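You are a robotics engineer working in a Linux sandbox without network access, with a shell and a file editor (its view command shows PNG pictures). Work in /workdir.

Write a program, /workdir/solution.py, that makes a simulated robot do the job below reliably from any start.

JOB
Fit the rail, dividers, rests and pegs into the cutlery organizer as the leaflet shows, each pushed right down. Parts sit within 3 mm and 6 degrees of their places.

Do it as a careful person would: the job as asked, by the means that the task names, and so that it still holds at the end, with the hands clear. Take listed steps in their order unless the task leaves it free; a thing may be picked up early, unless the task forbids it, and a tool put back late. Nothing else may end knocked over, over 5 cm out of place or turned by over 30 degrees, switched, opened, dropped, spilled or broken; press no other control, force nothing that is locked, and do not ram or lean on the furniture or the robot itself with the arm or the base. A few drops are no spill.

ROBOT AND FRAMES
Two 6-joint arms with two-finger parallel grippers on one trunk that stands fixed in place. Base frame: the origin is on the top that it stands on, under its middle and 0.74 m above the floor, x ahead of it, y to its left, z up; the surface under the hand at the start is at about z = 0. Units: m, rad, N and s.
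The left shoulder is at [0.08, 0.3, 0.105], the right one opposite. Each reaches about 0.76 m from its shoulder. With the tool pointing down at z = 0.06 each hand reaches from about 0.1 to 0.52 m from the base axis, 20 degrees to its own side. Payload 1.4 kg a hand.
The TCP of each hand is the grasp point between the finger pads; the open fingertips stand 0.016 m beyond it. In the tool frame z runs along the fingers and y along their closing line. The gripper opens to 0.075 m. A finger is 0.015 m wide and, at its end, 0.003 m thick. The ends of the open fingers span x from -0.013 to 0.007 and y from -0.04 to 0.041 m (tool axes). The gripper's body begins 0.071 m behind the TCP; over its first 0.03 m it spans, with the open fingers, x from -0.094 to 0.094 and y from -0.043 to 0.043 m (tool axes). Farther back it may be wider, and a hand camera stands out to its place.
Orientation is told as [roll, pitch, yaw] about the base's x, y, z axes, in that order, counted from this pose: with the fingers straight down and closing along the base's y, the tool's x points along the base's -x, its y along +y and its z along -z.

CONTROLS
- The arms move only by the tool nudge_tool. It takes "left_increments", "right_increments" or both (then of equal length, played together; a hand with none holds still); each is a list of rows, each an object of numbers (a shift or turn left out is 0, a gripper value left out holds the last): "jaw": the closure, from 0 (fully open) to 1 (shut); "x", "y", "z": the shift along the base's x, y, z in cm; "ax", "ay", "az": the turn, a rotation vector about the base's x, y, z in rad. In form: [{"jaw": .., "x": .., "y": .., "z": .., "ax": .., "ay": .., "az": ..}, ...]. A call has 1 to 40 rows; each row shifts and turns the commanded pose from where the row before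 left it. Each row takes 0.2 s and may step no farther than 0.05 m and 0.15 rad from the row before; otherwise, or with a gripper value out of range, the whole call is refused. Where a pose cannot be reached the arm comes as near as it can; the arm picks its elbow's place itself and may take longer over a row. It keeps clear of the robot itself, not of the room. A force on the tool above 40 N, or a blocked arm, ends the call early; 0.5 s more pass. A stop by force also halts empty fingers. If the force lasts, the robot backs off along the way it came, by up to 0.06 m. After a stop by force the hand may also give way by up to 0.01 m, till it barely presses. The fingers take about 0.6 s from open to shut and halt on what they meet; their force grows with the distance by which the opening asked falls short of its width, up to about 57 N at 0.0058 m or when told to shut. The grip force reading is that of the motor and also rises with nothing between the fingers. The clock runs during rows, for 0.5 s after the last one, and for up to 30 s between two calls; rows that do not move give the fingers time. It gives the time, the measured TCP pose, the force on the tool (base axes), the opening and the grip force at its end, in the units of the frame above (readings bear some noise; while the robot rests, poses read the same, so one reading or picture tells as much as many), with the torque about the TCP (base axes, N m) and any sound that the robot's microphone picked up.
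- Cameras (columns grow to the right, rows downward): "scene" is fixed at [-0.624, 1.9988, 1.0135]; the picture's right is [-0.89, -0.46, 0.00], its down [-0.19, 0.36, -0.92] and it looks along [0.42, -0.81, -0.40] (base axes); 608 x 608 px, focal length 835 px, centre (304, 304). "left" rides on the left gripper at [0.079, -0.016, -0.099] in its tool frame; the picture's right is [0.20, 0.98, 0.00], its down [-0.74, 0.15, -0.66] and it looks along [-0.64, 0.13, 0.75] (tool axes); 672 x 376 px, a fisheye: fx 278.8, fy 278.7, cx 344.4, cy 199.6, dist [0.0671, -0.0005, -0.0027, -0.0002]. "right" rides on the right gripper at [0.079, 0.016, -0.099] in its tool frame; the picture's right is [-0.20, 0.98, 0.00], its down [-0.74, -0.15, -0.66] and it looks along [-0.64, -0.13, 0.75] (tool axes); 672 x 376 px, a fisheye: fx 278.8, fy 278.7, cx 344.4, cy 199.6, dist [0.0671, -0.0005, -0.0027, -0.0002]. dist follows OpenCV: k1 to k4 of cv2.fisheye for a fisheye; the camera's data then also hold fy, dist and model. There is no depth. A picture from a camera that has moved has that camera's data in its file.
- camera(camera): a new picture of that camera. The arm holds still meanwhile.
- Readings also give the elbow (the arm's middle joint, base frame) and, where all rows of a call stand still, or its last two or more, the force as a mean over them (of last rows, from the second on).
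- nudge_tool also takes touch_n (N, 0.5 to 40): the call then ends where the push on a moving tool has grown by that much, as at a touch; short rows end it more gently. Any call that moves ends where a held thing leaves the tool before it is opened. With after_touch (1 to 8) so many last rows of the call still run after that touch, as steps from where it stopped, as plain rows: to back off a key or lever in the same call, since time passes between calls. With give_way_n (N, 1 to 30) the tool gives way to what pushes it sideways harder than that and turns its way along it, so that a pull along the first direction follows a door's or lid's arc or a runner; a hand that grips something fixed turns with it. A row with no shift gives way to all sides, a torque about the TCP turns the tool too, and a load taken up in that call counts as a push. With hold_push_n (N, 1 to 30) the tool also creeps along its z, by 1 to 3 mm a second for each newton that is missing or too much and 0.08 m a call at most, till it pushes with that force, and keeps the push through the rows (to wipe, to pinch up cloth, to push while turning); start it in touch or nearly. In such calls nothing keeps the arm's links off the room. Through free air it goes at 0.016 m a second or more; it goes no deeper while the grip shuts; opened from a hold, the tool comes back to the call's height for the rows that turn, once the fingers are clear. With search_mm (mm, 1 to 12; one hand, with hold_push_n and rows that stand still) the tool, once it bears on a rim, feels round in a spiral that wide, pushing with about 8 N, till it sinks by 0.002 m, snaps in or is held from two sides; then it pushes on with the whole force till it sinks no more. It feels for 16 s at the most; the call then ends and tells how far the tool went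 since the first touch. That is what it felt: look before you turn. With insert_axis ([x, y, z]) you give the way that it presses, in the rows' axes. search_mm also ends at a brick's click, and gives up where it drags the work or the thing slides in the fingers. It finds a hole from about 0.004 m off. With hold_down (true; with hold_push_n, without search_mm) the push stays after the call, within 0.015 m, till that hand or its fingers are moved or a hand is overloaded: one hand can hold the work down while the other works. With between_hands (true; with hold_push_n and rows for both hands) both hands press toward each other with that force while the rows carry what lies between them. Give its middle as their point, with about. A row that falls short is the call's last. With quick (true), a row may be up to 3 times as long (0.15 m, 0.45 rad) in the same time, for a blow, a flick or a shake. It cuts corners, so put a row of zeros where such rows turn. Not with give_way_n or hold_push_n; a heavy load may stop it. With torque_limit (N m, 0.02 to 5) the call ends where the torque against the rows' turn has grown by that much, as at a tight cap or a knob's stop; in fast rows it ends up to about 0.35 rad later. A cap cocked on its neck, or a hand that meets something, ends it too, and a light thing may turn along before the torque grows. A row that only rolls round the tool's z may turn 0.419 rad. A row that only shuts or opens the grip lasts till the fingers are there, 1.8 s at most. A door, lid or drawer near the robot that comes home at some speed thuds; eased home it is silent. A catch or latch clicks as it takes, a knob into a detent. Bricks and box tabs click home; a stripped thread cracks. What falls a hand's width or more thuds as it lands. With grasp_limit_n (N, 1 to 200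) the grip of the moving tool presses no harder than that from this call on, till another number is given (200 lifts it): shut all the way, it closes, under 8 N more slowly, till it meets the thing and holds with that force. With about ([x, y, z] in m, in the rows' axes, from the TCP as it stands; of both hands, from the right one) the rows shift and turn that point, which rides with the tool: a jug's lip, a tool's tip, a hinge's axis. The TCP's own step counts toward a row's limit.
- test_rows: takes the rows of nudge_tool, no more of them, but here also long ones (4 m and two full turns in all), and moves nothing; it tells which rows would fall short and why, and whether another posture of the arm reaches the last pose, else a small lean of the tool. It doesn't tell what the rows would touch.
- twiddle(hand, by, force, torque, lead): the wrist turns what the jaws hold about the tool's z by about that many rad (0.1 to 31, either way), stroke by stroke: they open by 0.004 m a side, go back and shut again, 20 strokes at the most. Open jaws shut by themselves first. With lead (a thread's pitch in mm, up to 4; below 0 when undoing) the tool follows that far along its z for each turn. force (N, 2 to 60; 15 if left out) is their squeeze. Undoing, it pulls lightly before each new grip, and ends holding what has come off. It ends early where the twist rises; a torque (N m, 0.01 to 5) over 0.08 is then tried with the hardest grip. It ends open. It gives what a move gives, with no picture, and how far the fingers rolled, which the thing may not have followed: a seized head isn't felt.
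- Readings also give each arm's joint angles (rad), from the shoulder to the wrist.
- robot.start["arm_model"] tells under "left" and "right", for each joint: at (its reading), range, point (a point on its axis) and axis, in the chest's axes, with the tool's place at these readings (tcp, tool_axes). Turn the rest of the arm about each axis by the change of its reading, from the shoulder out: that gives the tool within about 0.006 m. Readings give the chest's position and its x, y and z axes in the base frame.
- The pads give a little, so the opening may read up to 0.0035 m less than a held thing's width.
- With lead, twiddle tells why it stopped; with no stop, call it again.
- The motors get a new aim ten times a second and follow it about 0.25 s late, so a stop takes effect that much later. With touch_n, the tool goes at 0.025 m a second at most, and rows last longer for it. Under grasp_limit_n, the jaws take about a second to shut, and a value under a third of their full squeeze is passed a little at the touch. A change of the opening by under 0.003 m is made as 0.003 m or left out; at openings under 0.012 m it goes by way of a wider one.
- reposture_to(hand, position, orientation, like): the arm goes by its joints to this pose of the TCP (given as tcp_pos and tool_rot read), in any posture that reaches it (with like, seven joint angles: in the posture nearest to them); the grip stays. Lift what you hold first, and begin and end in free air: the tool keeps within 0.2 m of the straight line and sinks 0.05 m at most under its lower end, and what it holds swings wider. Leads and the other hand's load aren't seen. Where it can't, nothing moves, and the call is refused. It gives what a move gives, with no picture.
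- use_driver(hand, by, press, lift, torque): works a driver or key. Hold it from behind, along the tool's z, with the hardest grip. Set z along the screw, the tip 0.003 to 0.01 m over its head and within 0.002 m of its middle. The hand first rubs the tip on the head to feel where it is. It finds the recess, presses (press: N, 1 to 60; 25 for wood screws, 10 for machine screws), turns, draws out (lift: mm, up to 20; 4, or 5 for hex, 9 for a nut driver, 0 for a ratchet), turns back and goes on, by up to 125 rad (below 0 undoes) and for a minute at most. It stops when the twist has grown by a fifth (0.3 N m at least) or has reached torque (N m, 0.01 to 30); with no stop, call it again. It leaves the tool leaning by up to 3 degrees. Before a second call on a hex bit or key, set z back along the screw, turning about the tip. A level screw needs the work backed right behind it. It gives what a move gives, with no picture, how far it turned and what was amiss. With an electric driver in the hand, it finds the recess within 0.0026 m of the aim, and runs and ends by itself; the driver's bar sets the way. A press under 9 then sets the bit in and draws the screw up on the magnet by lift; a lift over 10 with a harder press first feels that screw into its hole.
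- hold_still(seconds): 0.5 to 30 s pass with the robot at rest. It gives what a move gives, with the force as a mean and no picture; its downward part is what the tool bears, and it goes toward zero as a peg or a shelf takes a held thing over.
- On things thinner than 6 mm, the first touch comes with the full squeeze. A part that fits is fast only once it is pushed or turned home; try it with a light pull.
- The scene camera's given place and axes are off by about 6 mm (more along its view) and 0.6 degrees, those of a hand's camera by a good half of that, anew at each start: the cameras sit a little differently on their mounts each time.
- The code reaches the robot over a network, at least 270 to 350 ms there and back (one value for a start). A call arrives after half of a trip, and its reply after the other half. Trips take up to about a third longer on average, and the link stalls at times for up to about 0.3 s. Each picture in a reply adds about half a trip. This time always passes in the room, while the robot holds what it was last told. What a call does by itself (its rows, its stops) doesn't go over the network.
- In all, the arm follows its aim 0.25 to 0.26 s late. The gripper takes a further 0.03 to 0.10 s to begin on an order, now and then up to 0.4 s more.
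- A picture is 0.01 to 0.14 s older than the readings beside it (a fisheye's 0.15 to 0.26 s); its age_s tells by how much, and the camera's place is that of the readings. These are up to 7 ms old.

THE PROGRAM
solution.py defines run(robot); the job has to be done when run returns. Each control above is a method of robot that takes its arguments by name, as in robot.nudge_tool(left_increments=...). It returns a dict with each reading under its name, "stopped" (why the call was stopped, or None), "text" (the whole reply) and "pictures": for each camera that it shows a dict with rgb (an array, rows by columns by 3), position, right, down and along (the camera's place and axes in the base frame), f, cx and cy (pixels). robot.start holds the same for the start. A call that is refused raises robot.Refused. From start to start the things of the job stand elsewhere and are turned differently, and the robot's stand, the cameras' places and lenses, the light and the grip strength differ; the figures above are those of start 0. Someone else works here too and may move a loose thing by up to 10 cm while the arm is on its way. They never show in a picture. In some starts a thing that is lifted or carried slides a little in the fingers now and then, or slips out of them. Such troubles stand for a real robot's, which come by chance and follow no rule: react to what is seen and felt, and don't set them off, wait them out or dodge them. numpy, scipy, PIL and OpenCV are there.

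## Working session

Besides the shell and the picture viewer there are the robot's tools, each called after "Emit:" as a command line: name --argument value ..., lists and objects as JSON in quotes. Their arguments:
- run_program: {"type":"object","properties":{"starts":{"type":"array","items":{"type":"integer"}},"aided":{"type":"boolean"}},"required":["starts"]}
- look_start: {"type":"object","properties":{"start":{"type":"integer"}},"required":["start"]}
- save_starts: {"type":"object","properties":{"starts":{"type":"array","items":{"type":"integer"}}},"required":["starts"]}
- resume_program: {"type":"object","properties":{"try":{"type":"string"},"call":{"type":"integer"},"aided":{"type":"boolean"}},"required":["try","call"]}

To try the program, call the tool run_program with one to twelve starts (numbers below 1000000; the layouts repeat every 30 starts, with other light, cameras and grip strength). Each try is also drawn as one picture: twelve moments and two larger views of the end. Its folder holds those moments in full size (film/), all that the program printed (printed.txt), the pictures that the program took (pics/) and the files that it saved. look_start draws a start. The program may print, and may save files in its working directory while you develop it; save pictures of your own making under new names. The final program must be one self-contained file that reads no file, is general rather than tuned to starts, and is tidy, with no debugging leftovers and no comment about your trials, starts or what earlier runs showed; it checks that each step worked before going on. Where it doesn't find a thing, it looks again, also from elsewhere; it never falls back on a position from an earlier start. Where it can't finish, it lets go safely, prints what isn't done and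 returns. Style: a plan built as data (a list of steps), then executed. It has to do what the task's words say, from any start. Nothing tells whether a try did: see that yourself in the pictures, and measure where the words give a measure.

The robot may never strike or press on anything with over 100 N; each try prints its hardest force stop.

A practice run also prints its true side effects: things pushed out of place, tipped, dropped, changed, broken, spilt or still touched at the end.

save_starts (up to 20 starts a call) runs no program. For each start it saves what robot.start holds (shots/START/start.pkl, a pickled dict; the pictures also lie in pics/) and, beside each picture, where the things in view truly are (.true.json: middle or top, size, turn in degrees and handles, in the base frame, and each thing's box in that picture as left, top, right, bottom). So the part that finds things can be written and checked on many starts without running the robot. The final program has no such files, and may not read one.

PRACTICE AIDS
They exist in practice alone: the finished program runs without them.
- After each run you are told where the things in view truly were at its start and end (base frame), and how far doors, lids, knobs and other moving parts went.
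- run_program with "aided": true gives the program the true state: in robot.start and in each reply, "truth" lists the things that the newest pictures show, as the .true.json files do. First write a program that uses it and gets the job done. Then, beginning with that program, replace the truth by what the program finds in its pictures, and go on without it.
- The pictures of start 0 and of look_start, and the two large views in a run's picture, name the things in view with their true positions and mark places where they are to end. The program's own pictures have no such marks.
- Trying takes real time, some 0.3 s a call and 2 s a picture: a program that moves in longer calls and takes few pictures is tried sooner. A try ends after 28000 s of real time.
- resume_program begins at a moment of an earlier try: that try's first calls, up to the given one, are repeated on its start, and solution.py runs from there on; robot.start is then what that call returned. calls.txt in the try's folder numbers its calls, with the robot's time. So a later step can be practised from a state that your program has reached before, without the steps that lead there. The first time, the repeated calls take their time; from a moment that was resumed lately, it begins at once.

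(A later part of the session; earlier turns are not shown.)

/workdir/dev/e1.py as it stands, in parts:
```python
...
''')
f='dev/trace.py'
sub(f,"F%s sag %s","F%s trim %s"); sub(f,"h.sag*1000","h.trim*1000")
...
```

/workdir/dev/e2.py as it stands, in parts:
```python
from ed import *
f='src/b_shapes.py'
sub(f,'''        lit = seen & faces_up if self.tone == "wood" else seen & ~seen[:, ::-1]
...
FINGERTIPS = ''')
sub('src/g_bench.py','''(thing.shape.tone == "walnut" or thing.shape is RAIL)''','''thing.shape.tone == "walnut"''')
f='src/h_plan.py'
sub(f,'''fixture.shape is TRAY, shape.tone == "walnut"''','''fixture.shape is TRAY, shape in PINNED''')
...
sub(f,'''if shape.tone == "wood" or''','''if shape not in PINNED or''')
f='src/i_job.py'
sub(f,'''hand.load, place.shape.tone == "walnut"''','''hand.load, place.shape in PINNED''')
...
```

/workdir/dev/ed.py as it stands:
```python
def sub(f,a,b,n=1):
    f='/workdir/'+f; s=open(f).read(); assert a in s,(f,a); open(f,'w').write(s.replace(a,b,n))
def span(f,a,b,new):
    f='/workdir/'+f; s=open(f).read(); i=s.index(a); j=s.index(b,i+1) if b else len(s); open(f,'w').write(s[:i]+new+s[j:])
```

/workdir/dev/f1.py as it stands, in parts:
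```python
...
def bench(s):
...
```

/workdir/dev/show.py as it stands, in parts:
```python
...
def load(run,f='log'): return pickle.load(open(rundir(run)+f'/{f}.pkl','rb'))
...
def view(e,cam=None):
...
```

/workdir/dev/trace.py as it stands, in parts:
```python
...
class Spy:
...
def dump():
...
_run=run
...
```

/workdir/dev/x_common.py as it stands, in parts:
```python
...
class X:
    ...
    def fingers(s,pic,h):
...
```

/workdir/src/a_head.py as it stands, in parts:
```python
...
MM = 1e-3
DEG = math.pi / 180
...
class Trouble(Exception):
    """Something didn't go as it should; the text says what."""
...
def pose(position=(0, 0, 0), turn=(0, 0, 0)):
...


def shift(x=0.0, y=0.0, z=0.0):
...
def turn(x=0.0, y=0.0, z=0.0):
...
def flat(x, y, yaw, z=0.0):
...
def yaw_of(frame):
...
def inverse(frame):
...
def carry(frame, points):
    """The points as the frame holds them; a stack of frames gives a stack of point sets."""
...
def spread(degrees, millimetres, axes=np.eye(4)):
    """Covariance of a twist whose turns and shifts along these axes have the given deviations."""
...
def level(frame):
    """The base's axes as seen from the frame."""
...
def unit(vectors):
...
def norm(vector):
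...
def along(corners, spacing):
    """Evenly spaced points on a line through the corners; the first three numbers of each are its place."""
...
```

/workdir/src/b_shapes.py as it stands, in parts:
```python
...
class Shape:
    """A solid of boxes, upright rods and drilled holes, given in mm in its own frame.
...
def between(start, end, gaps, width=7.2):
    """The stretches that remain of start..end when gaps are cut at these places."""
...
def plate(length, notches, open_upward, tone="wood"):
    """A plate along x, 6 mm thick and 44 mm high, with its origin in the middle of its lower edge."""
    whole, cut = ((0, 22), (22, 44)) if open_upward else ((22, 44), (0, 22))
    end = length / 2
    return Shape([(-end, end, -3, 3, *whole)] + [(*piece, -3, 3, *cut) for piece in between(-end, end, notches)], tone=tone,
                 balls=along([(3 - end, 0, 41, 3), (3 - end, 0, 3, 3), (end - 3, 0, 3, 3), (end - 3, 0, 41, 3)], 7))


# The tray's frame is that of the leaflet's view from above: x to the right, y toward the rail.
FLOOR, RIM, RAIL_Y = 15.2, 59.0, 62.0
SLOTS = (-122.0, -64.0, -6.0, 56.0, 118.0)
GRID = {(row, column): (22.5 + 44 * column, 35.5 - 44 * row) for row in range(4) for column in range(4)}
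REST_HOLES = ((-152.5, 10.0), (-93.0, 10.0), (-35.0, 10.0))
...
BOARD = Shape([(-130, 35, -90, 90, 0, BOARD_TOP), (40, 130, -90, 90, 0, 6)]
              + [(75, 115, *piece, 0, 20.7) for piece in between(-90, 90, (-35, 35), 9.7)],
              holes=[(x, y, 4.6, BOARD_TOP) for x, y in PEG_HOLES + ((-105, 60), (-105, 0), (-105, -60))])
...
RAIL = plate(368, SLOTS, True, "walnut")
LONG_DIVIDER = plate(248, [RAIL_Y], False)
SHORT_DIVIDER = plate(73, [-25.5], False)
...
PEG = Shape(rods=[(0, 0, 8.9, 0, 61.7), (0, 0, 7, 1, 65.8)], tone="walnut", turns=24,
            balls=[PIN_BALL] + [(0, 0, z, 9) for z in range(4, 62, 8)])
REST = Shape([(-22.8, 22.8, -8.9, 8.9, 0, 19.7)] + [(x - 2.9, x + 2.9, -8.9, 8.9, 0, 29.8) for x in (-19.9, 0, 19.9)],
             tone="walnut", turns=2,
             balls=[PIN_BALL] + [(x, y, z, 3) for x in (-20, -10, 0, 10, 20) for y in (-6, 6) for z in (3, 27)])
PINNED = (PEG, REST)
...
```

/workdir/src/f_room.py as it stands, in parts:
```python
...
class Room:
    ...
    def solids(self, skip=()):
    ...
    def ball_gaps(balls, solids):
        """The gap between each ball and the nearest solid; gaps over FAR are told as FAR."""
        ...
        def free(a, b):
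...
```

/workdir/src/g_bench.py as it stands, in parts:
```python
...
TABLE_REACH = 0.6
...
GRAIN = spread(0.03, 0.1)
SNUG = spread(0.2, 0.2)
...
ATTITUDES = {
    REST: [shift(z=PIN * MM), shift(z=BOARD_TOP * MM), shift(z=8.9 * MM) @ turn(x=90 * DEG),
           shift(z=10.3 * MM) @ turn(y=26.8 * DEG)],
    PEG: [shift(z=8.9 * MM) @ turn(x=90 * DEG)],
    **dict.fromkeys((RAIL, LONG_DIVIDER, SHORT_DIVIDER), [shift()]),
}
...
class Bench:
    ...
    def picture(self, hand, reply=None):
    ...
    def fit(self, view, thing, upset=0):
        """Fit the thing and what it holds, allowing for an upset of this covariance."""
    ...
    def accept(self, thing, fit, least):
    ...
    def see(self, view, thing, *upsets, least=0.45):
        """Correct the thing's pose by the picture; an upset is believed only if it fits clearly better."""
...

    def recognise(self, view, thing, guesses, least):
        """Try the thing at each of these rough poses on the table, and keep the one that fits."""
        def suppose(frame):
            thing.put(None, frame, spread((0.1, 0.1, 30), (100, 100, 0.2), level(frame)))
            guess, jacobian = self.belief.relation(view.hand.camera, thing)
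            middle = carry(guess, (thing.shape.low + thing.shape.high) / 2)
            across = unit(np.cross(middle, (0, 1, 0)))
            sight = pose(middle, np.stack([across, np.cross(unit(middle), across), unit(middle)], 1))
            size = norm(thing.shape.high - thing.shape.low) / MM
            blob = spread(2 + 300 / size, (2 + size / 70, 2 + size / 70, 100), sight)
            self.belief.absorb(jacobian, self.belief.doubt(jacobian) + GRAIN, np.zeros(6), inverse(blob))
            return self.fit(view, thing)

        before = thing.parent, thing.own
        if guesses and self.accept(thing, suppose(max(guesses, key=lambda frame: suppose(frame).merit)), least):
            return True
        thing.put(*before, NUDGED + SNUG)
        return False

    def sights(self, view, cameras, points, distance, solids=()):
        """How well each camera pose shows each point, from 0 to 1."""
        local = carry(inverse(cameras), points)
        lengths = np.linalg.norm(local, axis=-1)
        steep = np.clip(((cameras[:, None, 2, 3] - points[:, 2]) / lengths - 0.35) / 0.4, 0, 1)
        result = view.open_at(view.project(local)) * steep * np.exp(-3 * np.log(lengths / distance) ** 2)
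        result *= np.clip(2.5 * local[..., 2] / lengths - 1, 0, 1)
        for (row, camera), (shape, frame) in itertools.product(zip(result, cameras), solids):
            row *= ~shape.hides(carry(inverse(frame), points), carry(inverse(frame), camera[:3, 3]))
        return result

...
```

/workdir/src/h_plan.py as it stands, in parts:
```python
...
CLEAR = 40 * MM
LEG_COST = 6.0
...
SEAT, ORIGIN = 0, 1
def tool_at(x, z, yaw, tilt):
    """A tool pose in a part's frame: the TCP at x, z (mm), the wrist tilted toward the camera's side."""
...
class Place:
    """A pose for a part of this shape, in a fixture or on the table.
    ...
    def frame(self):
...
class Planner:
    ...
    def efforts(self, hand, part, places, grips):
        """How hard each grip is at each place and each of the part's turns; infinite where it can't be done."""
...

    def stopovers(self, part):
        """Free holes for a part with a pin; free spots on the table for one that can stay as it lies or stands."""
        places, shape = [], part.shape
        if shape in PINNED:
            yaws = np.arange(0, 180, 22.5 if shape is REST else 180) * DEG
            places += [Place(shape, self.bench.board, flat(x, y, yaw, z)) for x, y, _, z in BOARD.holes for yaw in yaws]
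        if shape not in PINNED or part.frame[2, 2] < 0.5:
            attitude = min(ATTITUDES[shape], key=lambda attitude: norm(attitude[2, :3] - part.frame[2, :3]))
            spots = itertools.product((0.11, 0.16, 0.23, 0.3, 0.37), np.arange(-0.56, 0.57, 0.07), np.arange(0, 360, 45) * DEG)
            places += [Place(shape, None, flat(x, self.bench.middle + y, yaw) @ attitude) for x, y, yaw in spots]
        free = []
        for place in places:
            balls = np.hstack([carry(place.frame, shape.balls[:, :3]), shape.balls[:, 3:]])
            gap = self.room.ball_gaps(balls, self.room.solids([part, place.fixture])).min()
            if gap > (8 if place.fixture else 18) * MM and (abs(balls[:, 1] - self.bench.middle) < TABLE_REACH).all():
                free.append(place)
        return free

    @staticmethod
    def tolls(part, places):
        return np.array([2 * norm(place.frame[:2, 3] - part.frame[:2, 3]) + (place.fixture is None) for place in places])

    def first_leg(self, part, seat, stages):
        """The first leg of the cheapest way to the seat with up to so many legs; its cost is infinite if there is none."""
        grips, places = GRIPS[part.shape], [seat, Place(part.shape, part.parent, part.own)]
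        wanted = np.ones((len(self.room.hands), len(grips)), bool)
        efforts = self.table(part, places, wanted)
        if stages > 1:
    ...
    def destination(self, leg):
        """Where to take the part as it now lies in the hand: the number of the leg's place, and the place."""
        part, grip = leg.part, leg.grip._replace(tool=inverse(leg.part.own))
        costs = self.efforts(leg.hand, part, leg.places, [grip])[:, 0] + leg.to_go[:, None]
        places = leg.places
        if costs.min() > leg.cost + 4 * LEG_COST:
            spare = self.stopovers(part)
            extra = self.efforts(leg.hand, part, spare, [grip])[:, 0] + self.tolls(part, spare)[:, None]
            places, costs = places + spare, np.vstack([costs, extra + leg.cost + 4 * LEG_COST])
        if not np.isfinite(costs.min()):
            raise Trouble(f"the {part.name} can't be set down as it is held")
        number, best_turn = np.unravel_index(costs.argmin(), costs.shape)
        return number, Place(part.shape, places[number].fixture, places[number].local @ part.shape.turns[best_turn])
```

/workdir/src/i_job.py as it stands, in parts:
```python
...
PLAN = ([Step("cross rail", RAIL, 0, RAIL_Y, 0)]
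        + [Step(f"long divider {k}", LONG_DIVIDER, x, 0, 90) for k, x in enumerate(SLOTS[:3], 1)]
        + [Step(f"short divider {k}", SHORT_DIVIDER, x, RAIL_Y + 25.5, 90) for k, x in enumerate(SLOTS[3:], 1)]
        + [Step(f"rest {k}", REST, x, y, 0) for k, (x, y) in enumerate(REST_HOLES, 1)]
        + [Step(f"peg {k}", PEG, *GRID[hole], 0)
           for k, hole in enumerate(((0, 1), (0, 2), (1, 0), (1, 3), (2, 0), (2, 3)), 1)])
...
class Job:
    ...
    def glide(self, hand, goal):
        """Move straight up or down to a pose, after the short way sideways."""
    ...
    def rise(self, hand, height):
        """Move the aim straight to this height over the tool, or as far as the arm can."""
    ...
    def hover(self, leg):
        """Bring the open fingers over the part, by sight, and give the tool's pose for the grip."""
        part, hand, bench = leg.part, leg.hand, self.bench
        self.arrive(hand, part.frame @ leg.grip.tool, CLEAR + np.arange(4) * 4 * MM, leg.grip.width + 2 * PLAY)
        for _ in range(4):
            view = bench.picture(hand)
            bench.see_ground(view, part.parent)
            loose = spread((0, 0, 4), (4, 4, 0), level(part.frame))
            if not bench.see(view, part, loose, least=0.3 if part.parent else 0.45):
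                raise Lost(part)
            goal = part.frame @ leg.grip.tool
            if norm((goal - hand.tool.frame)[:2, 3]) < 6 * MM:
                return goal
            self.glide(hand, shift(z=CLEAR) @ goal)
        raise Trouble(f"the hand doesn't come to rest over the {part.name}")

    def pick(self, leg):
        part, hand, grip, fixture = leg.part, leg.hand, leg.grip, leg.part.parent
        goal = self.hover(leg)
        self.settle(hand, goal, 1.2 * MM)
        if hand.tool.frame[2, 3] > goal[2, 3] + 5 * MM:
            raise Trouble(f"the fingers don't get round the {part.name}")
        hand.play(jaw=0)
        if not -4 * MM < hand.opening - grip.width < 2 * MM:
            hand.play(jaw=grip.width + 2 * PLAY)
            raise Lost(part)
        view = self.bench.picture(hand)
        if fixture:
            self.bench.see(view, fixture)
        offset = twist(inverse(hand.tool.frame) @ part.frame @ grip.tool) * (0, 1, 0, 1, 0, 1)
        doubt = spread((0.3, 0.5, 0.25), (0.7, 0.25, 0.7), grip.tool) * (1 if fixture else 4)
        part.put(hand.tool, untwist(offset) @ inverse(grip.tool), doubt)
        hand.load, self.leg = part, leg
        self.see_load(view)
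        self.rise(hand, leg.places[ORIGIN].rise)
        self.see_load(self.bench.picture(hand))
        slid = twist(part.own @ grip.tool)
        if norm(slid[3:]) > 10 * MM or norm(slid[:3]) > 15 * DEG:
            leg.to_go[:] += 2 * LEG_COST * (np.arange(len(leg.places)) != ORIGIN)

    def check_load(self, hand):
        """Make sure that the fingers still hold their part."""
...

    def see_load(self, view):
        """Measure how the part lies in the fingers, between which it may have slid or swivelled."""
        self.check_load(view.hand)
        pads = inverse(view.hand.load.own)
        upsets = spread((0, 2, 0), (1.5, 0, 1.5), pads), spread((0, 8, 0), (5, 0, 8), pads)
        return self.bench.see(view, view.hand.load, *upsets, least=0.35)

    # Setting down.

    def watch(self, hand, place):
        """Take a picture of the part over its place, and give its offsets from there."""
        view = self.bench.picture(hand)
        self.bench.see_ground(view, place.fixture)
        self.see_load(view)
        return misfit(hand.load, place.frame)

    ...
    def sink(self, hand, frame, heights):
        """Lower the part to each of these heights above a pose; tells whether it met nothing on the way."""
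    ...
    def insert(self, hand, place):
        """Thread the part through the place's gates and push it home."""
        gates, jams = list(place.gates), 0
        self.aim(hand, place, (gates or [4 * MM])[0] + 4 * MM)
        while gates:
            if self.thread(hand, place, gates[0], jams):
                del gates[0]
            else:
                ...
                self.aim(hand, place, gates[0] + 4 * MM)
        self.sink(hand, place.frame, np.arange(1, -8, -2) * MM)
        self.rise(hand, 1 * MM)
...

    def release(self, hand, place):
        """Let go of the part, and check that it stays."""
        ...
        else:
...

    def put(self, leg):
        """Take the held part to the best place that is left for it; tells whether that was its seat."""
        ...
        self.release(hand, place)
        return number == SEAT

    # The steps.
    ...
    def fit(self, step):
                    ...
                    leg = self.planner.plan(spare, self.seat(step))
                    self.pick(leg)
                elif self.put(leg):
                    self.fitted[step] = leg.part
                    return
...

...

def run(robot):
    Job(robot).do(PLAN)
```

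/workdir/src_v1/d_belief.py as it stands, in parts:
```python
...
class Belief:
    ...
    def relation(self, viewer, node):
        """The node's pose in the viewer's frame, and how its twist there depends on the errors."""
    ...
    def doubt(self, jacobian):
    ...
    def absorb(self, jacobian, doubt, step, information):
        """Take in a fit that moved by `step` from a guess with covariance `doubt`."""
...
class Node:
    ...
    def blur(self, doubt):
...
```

```bash
cd /workdir/dev; python3 -c "
from show import *
L=load('017_9')
for t in L[-1]['truth']['things'] if isinstance(L[-1]['truth'],dict) else L[-1]['truth']: print({k:v for k,v in t.items() if k!='box'})
"; grep END ../runs/017_start9/trace.txt | cut -c1-90
```

```text
{'name': 'cutlery organizer', 'centre': [0.279, 0.29, 0.03], 'size': [0.382, 0.262, 0.059], 'yaw': -95.0, 'tilt': 0, 'foot_top_z': [0.0, 0.059]}
{'name': 'cross rail', 'centre': [0.34, 0.286, 0.037], 'size': [0.368, 0.006, 0.044], 'yaw': -95.0, 'tilt': 0, 'foot_top_z': [0.015, 0.059]}
{'name': 'long divider', 'centre': [0.278, 0.296, 0.037], 'size': [0.248, 0.006, 0.044], 'yaw': -5.0, 'tilt': 0, 'foot_top_z': [0.015, 0.059]}
{'name': 'long divider', 'centre': [0.283, 0.354, 0.037], 'size': [0.248, 0.006, 0.044], 'yaw': -5.0, 'tilt': 0, 'foot_top_z': [0.015, 0.059]}
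{'name': 'long divider', 'centre': [0.288, 0.412, 0.037], 'size': [0.248, 0.006, 0.044], 'yaw': -4.0, 'tilt': 0, 'foot_top_z': [0.015, 0.059]}
{'name': 'short divider', 'centre': [0.361, 0.227, 0.037], 'size': [0.073, 0.006, 0.044], 'yaw': -5.0, 'tilt': 0, 'foot_top_z': [0.015, 0.059]}
{'name': 'short divider', 'centre': [0.356, 0.166, 0.037], 'size': [0.073, 0.006, 0.044], 'yaw': -5.0, 'tilt': 0, 'foot_top_z': [0.015, 0.059]}
{'name': 'dish peg', 'centre': [0.309, 0.221, 0.043], 'size': [0.018, 0.018, 0.076], 'yaw': -4.0, 'tilt': 0, 'foot_top_z': [0.006, 0.081]}
{'name': 'dish peg', 'centre': [0.268, 0.269, 0.043], 'size': [0.018, 0.018, 0.076], 'yaw': -93.0, 'tilt': 0, 'foot_top_z': [0.006, 0.081]}
{'name': 'dish peg', 'centre': [0.224, 0.272, 0.043], 'size': [0.018, 0.018, 0.076], 'yaw': -79.0, 'tilt': 0, 'foot_top_z': [0.006, 0.081]}
{'name': 'dish peg', 'centre': [0.305, 0.177, 0.043], 'size': [0.018, 0.018, 0.076], 'yaw': -19.0, 'tilt': 0, 'foot_top_z': [0.006, 0.081]}
{'name': 'dish peg', 'centre': [0.258, 0.137, 0.043], 'size': [0.018, 0.018, 0.076], 'yaw': -94.0, 'tilt': 0, 'foot_top_z': [0.006, 0.081]}
{'name': 'dish peg', 'centre': [0.214, 0.141, 0.043], 'size': [0.018, 0.018, 0.076], 'yaw': -125.0, 'tilt': 0, 'foot_top_z': [0.006, 0.081]}
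{'name': 'cutlery rest', 'centre': [0.296, 0.382, 0.025], 'size': [0.046, 0.018, 0.04], 'yaw': 85.0, 'tilt': 0, 'foot_top_z': [0.006, 0.045]}
{'name': 'cutlery rest', 'centre': [0.291, 0.325, 0.025], 'size': [0.046, 0.018, 0.04], 'yaw': -95.0, 'tilt': 0, 'foot_top_z': [0.006, 0.045]}
{'name': 'cutlery rest', 'centre': [0.301, 0.442, 0.025], 'size': [0.046, 0.018, 0.04], 'yaw': 85.0, 'tilt': 0, 'foot_top_z': [0.006, 0.045]}
[547 t1286 p152] END organizer [280.7 290.5  29.5] yaw -95.1 tilt 0.1
[547 t1286 p152] END rack [309.5 621.1  10.4] yaw -0.6 tilt 0.0
[547 t1286 p152] END board [304.  -20.3  10.3] yaw -0.6 tilt 0.1
[547 t1286 p152] END rail [342.5 284.5  37.2] yaw -95.2 tilt 0.1
[547 t1286 p152] END long divider [291.7 411.7  37.1] yaw -5.0 tilt 0.0
[547 t1286 p152] END long divider [286.2 354.2  37.1] yaw -5.2 tilt 0.1
[547 t1286 p152] END long divider [280.7 296.4  37.2] yaw -5.1 tilt 0.1
[547 t1286 p152] END short divider [357.2 164.9  37.3] yaw -5.4 tilt 0.1
[547 t1286 p152] END short divider [362.6 226.6  37.3] yaw -5.3 tilt 0.3
[547 t1286 p152] END peg [226.5 272.4  48.1] yaw 9.9 tilt 0.1
[547 t1286 p152] END peg [270.6 268.8  48.1] yaw -5.1 tilt 0.1
[547 t1286 p152] END peg [310.8 220.7  48.2] yaw 84.9 tilt 0.2
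[547 t1286 p152] END peg [214.4 141.1  48.3] yaw -35.1 tilt 0.0
[547 t1286 p152] END peg [258.5 137.2  48.3] yaw -5.1 tilt 0.1
[547 t1286 p152] END peg [306.2 176.5  48.2] yaw 69.9 tilt 0.1
[547 t1286 p152] END rest [298.9 382.2  30. ] yaw -94.5 tilt 0.1
[547 t1286 p152] END rest [294.3 324.9  30.1] yaw -95.5 tilt 0.1
[547 t1286 p152] END rest [305.1 441.7  29.9] yaw -96.1 tilt 0.1
```

```bash
cd /workdir/dev; cat > e3.py <<'EOF'
from ed import *
f='src/b_shapes.py'
span(f,'    return Shape([(-end, end, -3, 3, *whole)]','\n\n\n# The tray','''    boxes = [(-end, end, -2.9, 2.9, *whole)] + [(*piece, -2.9, 2.9, *cut) for piece in between(-end, end, notches)]
    return Shape(boxes, tone=tone, balls=along([(3 - end, 0, 41, 3), (3 - end, 0, 3, 3), (end - 3, 0, 3, 3), (end - 3, 0, 41, 3)], 7))''')
f='src/g_bench.py'
span(f,'    def recognise(self, view','    def sights(','''    def choose(self, view, thing, suppose, guesses, least):
        """Let `suppose` put the thing at each of the guesses in turn, and keep the best if it fits."""
        def trial(guess):
            suppose(guess)
            return self.fit(view, thing)

        before = thing.parent, thing.own
        if guesses and self.accept(thing, trial(max(guesses, key=lambda guess: trial(guess).merit)), least):
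            return True
        thing.put(*before, SNUG)
        return False

    def recognise(self, view, thing, guesses, least):
        """Try the thing at each of these rough poses on the table, which were taken from this picture."""
        def suppose(frame):
            thing.put(None, frame, spread((0.1, 0.1, 30), (100, 100, 0.2), level(frame)))
            guess, jacobian = self.belief.relation(view.hand.camera, thing)
            middle = carry(guess, (thing.shape.low + thing.shape.high) / 2)
            across = unit(np.cross(middle, (0, 1, 0)))
            sight = pose(middle, np.stack([across, np.cross(unit(middle), across), unit(middle)], 1))
            size = norm(thing.shape.high - thing.shape.low) / MM
            blob = spread(2 + 300 / size, (2 + size / 70, 2 + size / 70, 100), sight)
            self.belief.absorb(jacobian, self.belief.doubt(jacobian) + GRAIN, np.zeros(6), inverse(blob))

        return self.choose(view, thing, suppose, guesses, least)

    def see_load(self, view):
        """Measure how a held part lies in the fingers, between which it may have slid or swivelled."""
        part = view.hand.load

        def slip(degrees, millimetres):
            return spread((0, degrees, 0), (millimetres, 0, millimetres), inverse(part.own))

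        def suppose(local):
            part.put(view.hand.tool, local, SNUG)
            part.blur(slip(7, 5))

        if self.see(view, part, slip(2, 1.5), slip(8, 6), least=0.4):
            return True
        return part.shape in PINNED and self.choose(view, part, suppose, [turn(y=k * 12 * DEG) @ part.own for k in range(-6, 7)], 0.5)

''')
f='src/h_plan.py'
span(f,'    def stopovers(self, part):','    @staticmethod\n    def tolls','''    def free(self, part, places):
        """Those of the places at which the part would be clear of all else."""
        def is_free(place):
            balls = np.hstack([carry(place.frame, part.shape.balls[:, :3]), part.shape.balls[:, 3:]])
            gap = self.room.ball_gaps(balls, self.room.solids([part, place.fixture])).min()
            return gap > (8 if place.fixture else 18) * MM and (abs(balls[:, 1] - self.bench.middle) < TABLE_REACH).all()

        return list(filter(is_free, places))

    def table_spots(self, part, attitude):
        spots = itertools.product((0.11, 0.16, 0.23, 0.3, 0.37), np.arange(-0.56, 0.57, 0.07), np.arange(0, 360, 45) * DEG)
        return self.free(part, [Place(part.shape, None, flat(x, self.bench.middle + y, yaw) @ attitude) for x, y, yaw in spots])

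    def stopovers(self, part):
        """Free holes for a part with a pin; free spots on the table for one that can stay as it lies or stands."""
        places, shape = [], part.shape
        if shape in PINNED:
            yaws = np.arange(0, 180, 22.5 if shape is REST else 180) * DEG
            places += self.free(part, [Place(shape, self.bench.board, flat(x, y, yaw, z)) for x, y, _, z in BOARD.holes for yaw in yaws])
        if shape not in PINNED or part.frame[2, 2] < 0.5:
            places += self.table_spots(part, min(ATTITUDES[shape], key=lambda attitude: norm(attitude[2, :3] - part.frame[2, :3])))
        return places

    def last_resorts(self, part):
        """Spots at which a held part can be laid on the table, however it lies in the fingers."""
        attitude = tool_at(0, 0, 0, 0.2) @ part.own
        lowest = (carry(attitude, part.shape.balls[:, :3])[:, 2] - part.shape.balls[:, 3]).min()
        return self.table_spots(part, shift(z=max(-lowest, 20 * MM)) @ attitude)

''')
span(f,'        places = leg.places\n        if costs.min()','        if not np.isfinite(costs.min()):\n            raise Trouble(f"the {part.name} can','''        places = leg.places
        for spares, toll in ((self.stopovers, 3), (self.last_resorts, 5)):
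            if costs.min() > leg.cost + toll * LEG_COST and (spare := spares(part)):
                extra = self.efforts(leg.hand, part, spare, [grip])[:, 0] + self.tolls(part, spare)[:, None]
                places, costs = places + spare, np.vstack([costs, extra + leg.cost + (toll - 0.5) * LEG_COST])
''')
f='src/i_job.py'
span(f,'    def see_load(self, view):','    # Setting down.','''    def see_load(self, view):
        self.check_load(view.hand)
        return self.bench.see_load(view)

''')
sub(f,'''        self.see_load(view)
        return misfit''','''        if not self.see_load(view) and place.fixture and place.shape in PINNED:
            raise Trouble(f"it can't be seen how the {hand.load.name} lies in the fingers")
        return misfit''')
span(f,'        self.sink(hand, place.frame, np.arange','    def release(','''        self.sink(hand, place.frame, np.arange(1, -14, -2) * MM)
        self.rise(hand, 1 * MM)
        if place.fixture and self.watch(hand, place)[:, 2].max() > (5.5 if place.shape in PINNED else 7) * MM:
            raise Trouble(f"the {hand.load.name} won't go right down")

''')
sub(f,'''        return number == SEAT
''','''        return number == SEAT and abs(yaw_of(inverse(place.local) @ leg.part.own)) < 4 * DEG
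''')
sub(f,'''                    self.pick(leg)
''','''                    self.pick(leg)
                    spare = [leg.part]
''')
sub(f,'CLEAR + np.arange(4) * 4 * MM','leg.places[ORIGIN].rise + np.arange(4) * 4 * MM')
sub(f,'self.glide(hand, shift(z=CLEAR) @ goal)','self.glide(hand, shift(z=leg.places[ORIGIN].rise) @ goal)')
f='dev/trace.py'
sub(f,'''def run(robot):
    try: _run(Spy(robot))
''','''NAMES={RAIL:'cross rail',LONG_DIVIDER:'long divider',SHORT_DIVIDER:'short divider',PEG:'dish peg',REST:'cutlery rest'}
def judge(robot):
    T=robot.camera(camera='scene').get('truth')
    if not T: return
    pickle.dump(T,open('end.pkl','wb'))
    t=[t for t in T if t['name']=='cutlery organizer'][0]; F=inverse(flat(*t['centre'][:2],t['yaw']*DEG)); bad=[]; worst=[0,0]
    for st in PLAN:
        C=[(norm(carry(F,u['centre'])[:2]*1000-(st.x,st.y)),u) for u in T if u['name']==NAMES[st.shape]]
        if not C: bad.append(st.name+'?'); continue
        d,u=min(C,key=lambda c:c[0]); a=0 if st.shape is PEG else abs((u['yaw']-t['yaw']-st.yaw+90)%180-90); z=u['centre'][2]*1000-{PEG:43,REST:25}.get(st.shape,37)
        if d>3 or a>5 or abs(z)>1.5: bad.append('%s(%.0f,%.0f,%.0f)'%(st.name,d,a,z))
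        else: worst=np.maximum(worst,(d,a))
    print('JUDGE','OK' if not bad else 'BAD '+' '.join(bad[:4])+' n%d'%len(bad),worst)
def run(robot):
    try:
        try: _run(Spy(robot))
        finally: judge(robot)
''')
EOF
python3 e3.py; cd ..; dev/mk.sh dev/trace.py
```

```text
1828 solution.py
```

Emit:
run_program --starts '[1,2,12,3,4,5,6,7]' --aided true

```text
start 1: the program ran to its end; ended at 1459 s after 447 calls; force stops 0; side effects: none; picture: runs/018_start1/film.png
truly, at the start (base frame, m): cutlery organizer middle [0.33, 0.299, 0.03], turned 91.0 degrees; cross rail middle [0.36, 0.68, 0.028], turned 0.0 degrees; long divider middle [0.305, 0.64, 0.028], turned 0.0 degrees; long divider middle [0.305, 0.6, 0.028], turned 0.0 degrees; long divider middle [0.305, 0.56, 0.028], turned 0.0 degrees; short divider middle [0.393, 0.015, 0.028], turned 0.0 degrees; short divider middle [0.393, -0.055, 0.028], turned 0.0 degrees; dish peg middle [0.26, 0.035, 0.043], turned -90.0 degrees; dish peg middle [0.26, -0.02, 0.043], turned -90.0 degrees; dish peg middle [0.26, -0.075, 0.043], turned -90.0 degrees; dish peg middle [0.315, 0.035, 0.043], turned -90.0 degrees; dish peg middle [0.315, -0.02, 0.043], turned -90.0 degrees; dish peg middle [0.315, -0.075, 0.043], turned -90.0 degrees; cutlery rest middle [0.14, 0.182, 0.02], turned 13.0 degrees; cutlery rest middle [0.112, 0.054, 0.02], turned -101.0 degrees; cutlery rest middle [0.049, -0.12, 0.02], turned 75.0 degrees
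truly, at the end (base frame, m): cutlery organizer middle [0.33, 0.299, 0.03], turned 91.0 degrees; cross rail middle [0.268, 0.297, 0.037], turned 91.0 degrees; long divider middle [0.334, 0.177, 0.037], turned -179.0 degrees; long divider middle [0.332, 0.235, 0.037], turned -179.0 degrees; long divider middle [0.163, 0.501, 0.022], turned -91.0 degrees; short divider middle [0.393, -0.055, 0.028], turned 0.0 degrees; dish peg middle [0.315, -0.075, 0.043], turned -90.0 degrees; cutlery rest middle [0.14, 0.182, 0.02], turned 13.0 degrees; cutlery rest middle [0.112, 0.054, 0.02], turned -101.0 degrees; cutlery rest middle [0.049, -0.12, 0.02], turned 75.0 degrees
JUDGE BAD long divider 3(58,0,0) short divider 1(371,1,-9) short divider 2(429,1,-9) rest 1(186,78,-5) n12 [1.9 0. ]
CRASH RuntimeError('development limit')
cpu 66 pictures 165 troubles 9 jams 1

start 2: the program ran to its end; ended at 1794 s after 665 calls; force stops 0; side effects: none; picture: runs/018_start2/film.png
truly, at the start (base frame, m): cutlery organizer middle [0.28, -0.05, 0.03], turned -5.0 degrees; cross rail middle [0.36, 0.28, 0.028], turned 0.0 degrees; long divider middle [0.305, 0.24, 0.028], turned 0.0 degrees; long divider middle [0.305, 0.2, 0.028], turned 0.0 degrees; long divider middle [0.305, 0.16, 0.028], turned 0.0 degrees; short divider middle [0.393, -0.385, 0.028], turned 0.0 degrees; short divider middle [0.393, -0.455, 0.028], turned 0.0 degrees; dish peg middle [0.26, -0.365, 0.043], turned -90.0 degrees; dish peg middle [0.26, -0.42, 0.043], turned -90.0 degrees; dish peg middle [0.26, -0.475, 0.043], turned -90.0 degrees; dish peg middle [0.315, -0.365, 0.043], turned -90.0 degrees; dish peg middle [0.315, -0.42, 0.043], turned -90.0 degrees; dish peg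 middle [0.315, -0.475, 0.043], turned -90.0 degrees; cutlery rest middle [0.193, -0.295, 0.009], turned -169.0 degrees; cutlery rest middle [0.2, -0.42, 0.025], turned -90.0 degrees; cutlery rest middle [0.181, -0.589, 0.02], turned -93.0 degrees
truly, at the end (base frame, m): cutlery organizer middle [0.28, -0.05, 0.03], turned -5.0 degrees; cross rail middle [0.285, 0.012, 0.037], turned -4.0 degrees; long divider middle [0.217, -0.046, 0.037], turned 85.0 degrees; long divider middle [0.274, -0.05, 0.037], turned 86.0 degrees; long divider middle [0.159, -0.04, 0.037], turned 85.0 degrees; short divider middle [0.343, 0.033, 0.037], turned 86.0 degrees; short divider middle [0.405, 0.029, 0.037], turned 86.0 degrees; dish peg middle [0.26, -0.365, 0.043], turned -90.0 degrees; dish peg middle [0.26, -0.42, 0.043], turned -90.0 degrees; dish peg middle [0.315, -0.365, 0.043], turned -90.0 degrees; dish peg middle [0.315, -0.42, 0.043], turned -90.0 degrees; dish peg middle [0.315, -0.475, 0.043], turned -90.0 degrees; cutlery rest middle [0.193, -0.295, 0.009], turned -169.0 degrees; cutlery rest middle [0.2, -0.42, 0.025], turned -90.0 degrees; cutlery rest middle [0.164, 0.184, 0.023], turned -136.0 degrees; worn cartridge middle [0.198, 0.94, 0.034], turned -90.0 degrees
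JUDGE BAD rest 1(214,49,-2) rest 2(217,49,-2) rest 3(236,49,-2) peg 1(346,0,0) n9 [2.1 1. ]
CRASH RuntimeError('development limit')
cpu 78 pictures 199 troubles 9 jams 14

start 12: the program ran to its end; ended at 1409 s after 533 calls; force stops 1, the hardest at 44 N; side effects: org rest1 is still touched; picture: runs/018_start12/film.png
truly, at the start (base frame, m): cutlery organizer middle [0.316, 0.219, 0.03], turned -85.0 degrees; cross rail middle [0.36, 0.58, 0.028], turned 0.0 degrees; long divider middle [0.305, 0.54, 0.028], turned 0.0 degrees; long divider middle [0.305, 0.5, 0.028], turned 0.0 degrees; long divider middle [0.305, 0.46, 0.028], turned 0.0 degrees; short divider middle [0.393, -0.085, 0.028], turned 0.0 degrees; short divider middle [0.393, -0.155, 0.028], turned 0.0 degrees; dish peg middle [0.26, -0.065, 0.043], turned -90.0 degrees; dish peg middle [0.26, -0.12, 0.043], turned -90.0 degrees; dish peg middle [0.26, -0.175, 0.043], turned -90.0 degrees; dish peg middle [0.315, -0.065, 0.043], turned -90.0 degrees; dish peg middle [0.315, -0.12, 0.043], turned -90.0 degrees; dish peg middle [0.315, -0.175, 0.043], turned -90.0 degrees; cutlery rest middle [0.196, -0.004, 0.009], turned -20.0 degrees; cutlery rest middle [0.163, -0.103, 0.02], turned 83.0 degrees; cutlery rest middle [0.277, -0.266, 0.02], turned 160.0 degrees
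truly, at the end (base frame, m): cutlery organizer middle [0.316, 0.219, 0.03], turned -85.0 degrees; cross rail middle [0.379, 0.224, 0.037], turned -85.0 degrees; long divider middle [0.312, 0.283, 0.037], turned 5.0 degrees; long divider middle [0.307, 0.341, 0.037], turned 5.0 degrees; long divider middle [0.317, 0.225, 0.037], turned 5.0 degrees; short divider middle [0.409, 0.171, 0.037], turned 4.0 degrees; short divider middle [0.414, 0.108, 0.037], turned 5.0 degrees; dish peg middle [0.26, -0.065, 0.043], turned -90.0 degrees; dish peg middle [0.26, -0.12, 0.043], turned -90.0 degrees; dish peg middle [0.26, -0.175, 0.043], turned -90.0 degrees; dish peg middle [0.315, -0.065, 0.043], turned -90.0 degrees; dish peg middle [0.315, -0.12, 0.043], turned -90.0 degrees; dish peg middle [0.315, -0.175, 0.043], turned -90.0 degrees; cutlery rest middle [0.196, -0.004, 0.009], turned -20.0 degrees; cutlery rest middle [0.153, 0.48, 0.072], turned 0.0 degrees; cutlery rest middle [0.277, -0.266, 0.02], turned 160.0 degrees
JUDGE BAD rest 1(193,85,47) rest 2(235,85,47) rest 3(282,85,47) peg 1(225,0,0) n9 [1.7 1. ]
CRASH RuntimeError('development limit')
cpu 58 pictures 155 troubles 9 jams 5

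start 3: the program ran to its end; ended at 1247 s after 479 calls; force stops 1, the hardest at 45 N; side effects: none; picture: runs/018_start3/film.png
truly, at the start (base frame, m): cutlery organizer middle [0.304, -0.179, 0.03], turned -87.0 degrees; cross rail middle [0.36, 0.18, 0.028], turned 0.0 degrees; long divider middle [0.305, 0.14, 0.028], turned 0.0 degrees; long divider middle [0.305, 0.1, 0.028], turned 0.0 degrees; long divider middle [0.305, 0.06, 0.028], turned 0.0 degrees; short divider middle [0.393, -0.485, 0.028], turned 0.0 degrees; short divider middle [0.393, -0.555, 0.028], turned 0.0 degrees; dish peg middle [0.26, -0.465, 0.043], turned -90.0 degrees; dish peg middle [0.26, -0.52, 0.043], turned -90.0 degrees; dish peg middle [0.26, -0.575, 0.043], turned -90.0 degrees; dish peg middle [0.315, -0.465, 0.043], turned -90.0 degrees; dish peg middle [0.315, -0.52, 0.043], turned -90.0 degrees; dish peg middle [0.315, -0.575, 0.043], turned -90.0 degrees; cutlery rest middle [0.135, -0.419, 0.02], turned -154.0 degrees; cutlery rest middle [0.106, -0.615, 0.02], turned -155.0 degrees; cutlery rest middle [0.196, -0.674, 0.02], turned 17.0 degrees
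truly, at the end (base frame, m): cutlery organizer middle [0.304, -0.179, 0.03], turned -87.0 degrees; cross rail middle [0.367, -0.175, 0.037], turned -87.0 degrees; long divider middle [0.305, -0.172, 0.037], turned 3.0 degrees; long divider middle [0.301, -0.115, 0.037], turned 3.0 degrees; long divider middle [0.297, -0.057, 0.037], turned 3.0 degrees; short divider middle [0.396, -0.229, 0.037], turned 3.0 degrees; short divider middle [0.4, -0.291, 0.037], turned 3.0 degrees; dish peg middle [0.26, -0.575, 0.043], turned -90.0 degrees; cutlery rest middle [0.135, -0.419, 0.02], turned -154.0 degrees; cutlery rest middle [0.106, -0.061, 0.019], turned 94.0 degrees; worn cartridge middle [0.198, 0.84, 0.034], turned -90.0 degrees
JUDGE BAD rest 1(203,1,-6) rest 2(205,1,-6) rest 3(222,1,-6) peg 1(342,0,0) n9 [2.7 0. ]
CRASH RuntimeError('development limit')
cpu 58 pictures 144 troubles 9 jams 2

start 4: the program ran to its end; ended at 1392 s after 517 calls; force stops 0; side effects: none; picture: runs/018_start4/film.png
truly, at the start (base frame, m): cutlery organizer middle [0.326, -0.191, 0.03], turned 82.0 degrees; cross rail middle [0.36, 0.18, 0.028], turned 0.0 degrees; long divider middle [0.305, 0.14, 0.028], turned 0.0 degrees; long divider middle [0.305, 0.1, 0.028], turned 0.0 degrees; long divider middle [0.305, 0.06, 0.028], turned 0.0 degrees; short divider middle [0.393, -0.485, 0.028], turned 0.0 degrees; short divider middle [0.393, -0.555, 0.028], turned 0.0 degrees; dish peg middle [0.26, -0.465, 0.043], turned -90.0 degrees; dish peg middle [0.26, -0.52, 0.043], turned -90.0 degrees; dish peg middle [0.26, -0.575, 0.043], turned -90.0 degrees; dish peg middle [0.315, -0.465, 0.043], turned -90.0 degrees; dish peg middle [0.315,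 -0.52, 0.043], turned -90.0 degrees; dish peg middle [0.315, -0.575, 0.043], turned -90.0 degrees; cutlery rest middle [0.152, -0.457, 0.02], turned 63.0 degrees; cutlery rest middle [0.016, -0.426, 0.02], turned -123.0 degrees; cutlery rest middle [0.016, -0.561, 0.02], turned -34.0 degrees
truly, at the end (base frame, m): cutlery organizer middle [0.326, -0.191, 0.03], turned 82.0 degrees; cross rail middle [0.264, -0.183, 0.037], turned 82.0 degrees; long divider middle [0.317, -0.255, 0.037], turned 172.0 degrees; long divider middle [0.309, -0.312, 0.037], turned 172.0 degrees; long divider middle [0.326, -0.197, 0.037], turned 172.0 degrees; short divider middle [0.246, -0.123, 0.037], turned 172.0 degrees; short divider middle [0.254, -0.062, 0.037], turned 172.0 degrees; dish peg middle [0.26, -0.465, 0.043], turned -90.0 degrees; dish peg middle [0.26, -0.52, 0.043], turned -90.0 degrees; dish peg middle [0.26, -0.575, 0.043], turned -90.0 degrees; dish peg middle [0.315, -0.465, 0.043], turned -90.0 degrees; dish peg middle [0.315, -0.52, 0.043], turned -90.0 degrees; dish peg middle [0.315, -0.575, 0.043], turned -90.0 degrees; cutlery rest middle [0.16, -0.053, 0.02], turned -44.0 degrees; cutlery rest middle [0.016, -0.426, 0.02], turned -123.0 degrees; cutlery rest middle [0.294, -0.348, 0.038], turned -92.0 degrees
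JUDGE BAD rest 1(7,6,13) rest 2(67,6,13) rest 3(125,6,13) peg 1(345,0,0) n9 [1.8 0. ]
CRASH RuntimeError('development limit')
cpu 118 pictures 154 troubles 9 jams 3

start 5: the program ran to its end; ended at 2334 s after 920 calls; force stops 0; side effects: org rest2 is still touched; picture: runs/018_start5/film.png
truly, at the start (base frame, m): cutlery organizer middle [0.333, -0.186, 0.03], turned -92.0 degrees; cross rail middle [0.36, 0.18, 0.028], turned 0.0 degrees; long divider middle [0.305, 0.14, 0.028], turned 0.0 degrees; long divider middle [0.305, 0.1, 0.028], turned 0.0 degrees; long divider middle [0.305, 0.06, 0.028], turned 0.0 degrees; short divider middle [0.393, -0.485, 0.028], turned 0.0 degrees; short divider middle [0.393, -0.555, 0.028], turned 0.0 degrees; dish peg middle [0.26, -0.465, 0.043], turned -90.0 degrees; dish peg middle [0.26, -0.52, 0.043], turned -90.0 degrees; dish peg middle [0.26, -0.575, 0.043], turned -90.0 degrees; dish peg middle [0.315, -0.465, 0.043], turned -90.0 degrees; dish peg middle [0.315, -0.52, 0.043], turned -90.0 degrees; dish peg middle [0.315, -0.575, 0.043], turned -90.0 degrees; cutlery rest middle [0.14, -0.436, 0.009], turned 87.0 degrees; cutlery rest middle [0.037, -0.468, 0.02], turned 150.0 degrees; cutlery rest middle [0.058, -0.542, 0.02], turned -48.0 degrees
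truly, at the end (base frame, m): cutlery organizer middle [0.333, -0.186, 0.03], turned -92.0 degrees; cross rail middle [0.395, -0.188, 0.037], turned -92.0 degrees; long divider middle [0.333, -0.18, 0.037], turned -2.0 degrees; long divider middle [0.336, -0.122, 0.037], turned -2.0 degrees; long divider middle [0.338, -0.065, 0.037], turned -2.0 degrees; short divider middle [0.418, -0.245, 0.037], turned -2.0 degrees; short divider middle [0.416, -0.307, 0.037], turned -2.0 degrees; dish peg middle [0.26, -0.465, 0.043], turned -90.0 degrees; dish peg middle [0.26, -0.52, 0.043], turned -90.0 degrees; dish peg middle [0.26, -0.575, 0.043], turned -90.0 degrees; dish peg middle [0.315, -0.465, 0.043], turned -90.0 degrees; dish peg middle [0.315, -0.52, 0.043], turned -90.0 degrees; dish peg middle [0.315, -0.575, 0.043], turned -90.0 degrees; cutlery rest middle [0.14, -0.436, 0.009], turned 87.0 degrees; cutlery rest middle [0.037, -0.468, 0.02], turned 150.0 degrees; cutlery rest middle [0.348, -0.034, 0.025], turned 87.0 degrees
JUDGE BAD rest 2(59,1,0) rest 3(117,1,0) peg 1(217,0,0) peg 2(175,0,0) n8 [1.2 1. ]
CRASH RuntimeError('development limit')
cpu 70 pictures 251 troubles 9 jams 22

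start 6: the program ran to its end; ended at 1642 s after 621 calls; force stops 0; side effects: none; picture: runs/018_start6/film.png
truly, at the start (base frame, m): cutlery organizer middle [0.331, 0.26, 0.03], turned -91.0 degrees; cross rail middle [0.36, 0.63, 0.028], turned 0.0 degrees; long divider middle [0.307, 0.589, 0.028], turned 0.0 degrees; long divider middle [0.305, 0.55, 0.028], turned 0.0 degrees; long divider middle [0.305, 0.51, 0.028], turned 0.0 degrees; short divider middle [0.393, -0.035, 0.028], turned 0.0 degrees; short divider middle [0.393, -0.105, 0.028], turned 0.0 degrees; dish peg middle [0.26, -0.015, 0.043], turned -90.0 degrees; dish peg middle [0.26, -0.07, 0.043], turned -90.0 degrees; dish peg middle [0.26, -0.125, 0.043], turned -90.0 degrees; dish peg middle [0.315, -0.015, 0.043], turned -90.0 degrees; dish peg middle [0.315, -0.07, 0.043], turned -90.0 degrees; dish peg middle [0.315, -0.125, 0.043], turned -90.0 degrees; cutlery rest middle [0.095, -0.087, 0.02], turned 114.0 degrees; cutlery rest middle [0.139, -0.198, 0.02], turned -149.0 degrees; leaflet middle [0.605, 0.236, 0.133], turned -91.0 degrees
truly, at the end (base frame, m): cutlery organizer middle [0.331, 0.26, 0.03], turned -91.0 degrees; cross rail middle [0.393, 0.259, 0.037], turned -91.0 degrees; long divider middle [0.331, 0.266, 0.037], turned -1.0 degrees; long divider middle [0.332, 0.323, 0.037], turned -1.0 degrees; long divider middle [0.333, 0.382, 0.037], turned -1.0 degrees; short divider middle [0.418, 0.202, 0.037], turned -1.0 degrees; short divider middle [0.417, 0.141, 0.037], turned -1.0 degrees; dish peg middle [0.365, 0.193, 0.043], turned -1.0 degrees; dish peg middle [0.322, 0.237, 0.043], turned -90.0 degrees; dish peg middle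 [0.278, 0.238, 0.043], turned -90.0 degrees; dish peg middle [0.364, 0.149, 0.043], turned -15.0 degrees; dish peg middle [0.32, 0.106, 0.043], turned -105.0 degrees; dish peg middle [0.276, 0.106, 0.043], turned -16.0 degrees; cutlery rest middle [0.343, 0.412, 0.025], turned -91.0 degrees; cutlery rest middle [0.342, 0.352, 0.025], turned -91.0 degrees; cutlery rest middle [0.341, 0.294, 0.025], turned 89.0 degrees
JUDGE OK [1. 0.]
cpu 59 pictures 174 troubles 0 jams 7

start 7: the program ran to its end; ended at 1402 s after 478 calls; force stops 0; side effects: none; picture: runs/018_start7/film.png
truly, at the start (base frame, m): cutlery organizer middle [0.322, 0.32, 0.03], turned -81.0 degrees; cross rail middle [0.36, 0.68, 0.028], turned 0.0 degrees; long divider middle [0.305, 0.64, 0.028], turned 0.0 degrees; long divider middle [0.305, 0.6, 0.028], turned 0.0 degrees; long divider middle [0.305, 0.56, 0.028], turned 0.0 degrees; short divider middle [0.393, 0.015, 0.028], turned 0.0 degrees; short divider middle [0.393, -0.055, 0.028], turned 0.0 degrees; dish peg middle [0.26, 0.035, 0.043], turned -90.0 degrees; dish peg middle [0.26, -0.02, 0.043], turned -90.0 degrees; dish peg middle [0.26, -0.075, 0.043], turned -90.0 degrees; dish peg middle [0.315, 0.035, 0.043], turned -90.0 degrees; dish peg middle [0.315, -0.02, 0.043], turned -90.0 degrees; dish peg middle [0.315, -0.075, 0.043], turned -90.0 degrees; cutlery rest middle [0.154, 0.051, 0.02], turned 58.0 degrees; cutlery rest middle [0.2, -0.02, 0.025], turned -90.0 degrees; cutlery rest middle [0.268, -0.166, 0.02], turned 57.0 degrees
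truly, at the end (base frame, m): cutlery organizer middle [0.322, 0.32, 0.03], turned -81.0 degrees; cross rail middle [0.126, 0.211, 0.003], turned 86.0 degrees; long divider middle [0.305, 0.64, 0.028], turned 0.0 degrees; long divider middle [0.305, 0.6, 0.028], turned 0.0 degrees; long divider middle [0.401, 0.389, 0.018], turned 99.0 degrees; short divider middle [0.393, 0.015, 0.028], turned 0.0 degrees; short divider middle [0.393, -0.055, 0.028], turned 0.0 degrees; dish peg middle [0.26, 0.035, 0.043], turned -90.0 degrees; dish peg middle [0.315, 0.035, 0.043], turned -90.0 degrees; cutlery rest middle [0.154, 0.051, 0.02], turned 58.0 degrees; cutlery rest middle [0.2, -0.02, 0.025], turned -90.0 degrees; cutlery rest middle [0.268, -0.166, 0.02], turned 57.0 degrees
JUDGE BAD cross rail(283,13,-34) long divider 1(111,90,-19) long divider 2(89,90,-19) long divider 3(102,90,-19) n15 [0, 0]
CRASH RuntimeError('development limit')
cpu 60 pictures 154 troubles 9 jams 14
```

```bash
cd /workdir; for s in 1 2 12 3 4 5 6 7; do echo "--- $s"; grep "TROUBLE\|STOP\|=====" runs/018_start$s/trace.txt | grep -v "in put\|in fit" | sed 's/ t[0-9]* p/ p/; s/fit =*//' | cut -c1-330 | awk '/TROUBLE|STOP/{if(h)print h; h=""; print; next}{h=$0}' | head -9; done
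```

```text
--- 1
[154 p52]  long divider 3
[163 p56] TROUBLE in insert the left arm is at the end of its reach
[186 p62] STOP/SOUND stopped in row 5 (left hand): the held thing left the tool; the commanded pose is now the measured one ["left joints allow a turn about the tool's z of: [2.967, -1.396]", 'stopped in row 5 (left hand): the held thing left the tool; the commanded pose is now the measured one']
[221 p76] TROUBLE in find_part a long divider can't be found
[221 p76] TROUBLE in find a long divider can't be found
[259 p91] TROUBLE in find_part a long divider can't be found
[259 p91] TROUBLE in find a long divider can't be found
[299 p107] TROUBLE in find_part a long divider can't be found
[299 p107] TROUBLE in find a long divider can't be found
--- 2
[177 p54]  long divider 3
[340 p104] TROUBLE in insert the long divider won't go right down
[463 p140]  rest 1
[496 p149] TROUBLE in insert the rest won't go right down
[551 p162] TROUBLE in insert the rest won't go right down
[622 p181] TROUBLE in pick the rest isn't where it was
[664 p198] TROUBLE in plan no grip brings a rest to its place
[664 p198] TROUBLE in plan no grip brings a rest to its place
[664 p198] TROUBLE in plan no grip brings a rest to its place
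--- 12
[31 p13]  cross rail
[52 p20] TROUBLE in insert the rail won't go right down
[290 p92]  rest 1
[327 p101] TROUBLE in insert it can't be seen how the rest lies in the fingers
[359 p107] TROUBLE in insert the rest won't go right down
[379 p112] TROUBLE in insert the rest won't go right down
[403 p117] TROUBLE in insert it can't be seen how the rest lies in the fingers
[419 p121] STOP/SOUND stopped in row 5 (left hand): the force on the tool passed its limit at 44 N (the readings are from after the stop); the commanded pose is now the measured one ["left joints allow a turn about the tool's z of: [0.349, -3.84]", 'head pan, tilt: [0.291, 0.892]', 'stops so far: 1, the hardest at 44 N', 'stoppe
[419 p121] TROUBLE in insert the left arm was stopped: stopped in row 5 (left hand): the force on the tool passed its limit at 44 N (the readings are from after the stop); the commanded pose is now the measured one
--- 3
[275 p87]  rest 1
[300 p94] STOP/SOUND stopped in row 4 (right hand): the force on the tool passed its limit at 45 N (the readings are from after the stop); the commanded pose is now the measured one ["right joints allow a turn about the tool's z of: [2.793, -1.396]", 'stops so far: 1, the hardest at 45 N', 'stopped in row 4 (right hand): the for
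[300 p94] TROUBLE in insert the right arm was stopped: stopped in row 4 (right hand): the force on the tool passed its limit at 45 N (the readings are from after the stop); the commanded pose is now the measured one
[323 p99] TROUBLE in pick the rest isn't where it was
[347 p108] TROUBLE in insert the left arm is at the end of its reach
[364 p112] TROUBLE in pick the rest isn't where it was
[391 p121] TROUBLE in insert it can't be seen how the rest lies in the fingers
[405 p125] TROUBLE in insert it can't be seen how the rest lies in the fingers
[443 p135] TROUBLE in insert it can't be seen how the rest lies in the fingers
--- 4
[138 p46]  long divider 2
[170 p57] TROUBLE in insert the right arm is at the end of its reach
[379 p118]  rest 1
[410 p126] TROUBLE in insert the rest won't go right down
[455 p138]  rest 2
[487 p146] TROUBLE in insert it can't be seen how the rest lies in the fingers
[503 p150] TROUBLE in insert the right arm is at the end of its reach
[516 p153] TROUBLE in plan no grip brings a rest to its place
[516 p153] TROUBLE in plan no grip brings a rest to its place
--- 5
[38 p17]  cross rail
[67 p25] TROUBLE in insert the rail won't go right down
[89 p29] TROUBLE in insert the rail won't go right down
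[450 p114] TROUBLE in insert the rail won't go in
[688 p186]  rest 1
[706 p193] TROUBLE in insert the right arm is at the end of its reach
[817 p227] TROUBLE in insert the left arm is at the end of its reach
[869 p240] TROUBLE in insert it can't be seen how the rest lies in the fingers
[894 p245] TROUBLE in insert it can't be seen how the rest lies in the fingers
--- 6
--- 7
[54 p20]  long divider 1
[189 p54] TROUBLE in insert the left arm is at the end of its reach
[307 p89] TROUBLE in insert the organizer isn't where it was
[315 p90] STOP/SOUND stopped in row 10 (left hand): the arm was blocked; the commanded pose is now the measured one ["left joints allow a turn about the tool's z of: [2.094, -2.094]", 'the left upper arm leant on something, up to 19 N', 'stops so far: 1', 'stopped in row 10 (left hand): the arm was blocked; the commanded pose is
[319 p92] TROUBLE in insert the left arm is at the end of its reach
[338 p97] TROUBLE in pick the long divider isn't where it was
[372 p111] TROUBLE in find_part a long divider can't be found
[372 p111] TROUBLE in find a long divider can't be found
[405 p125] TROUBLE in find_part a long divider can't be found
```

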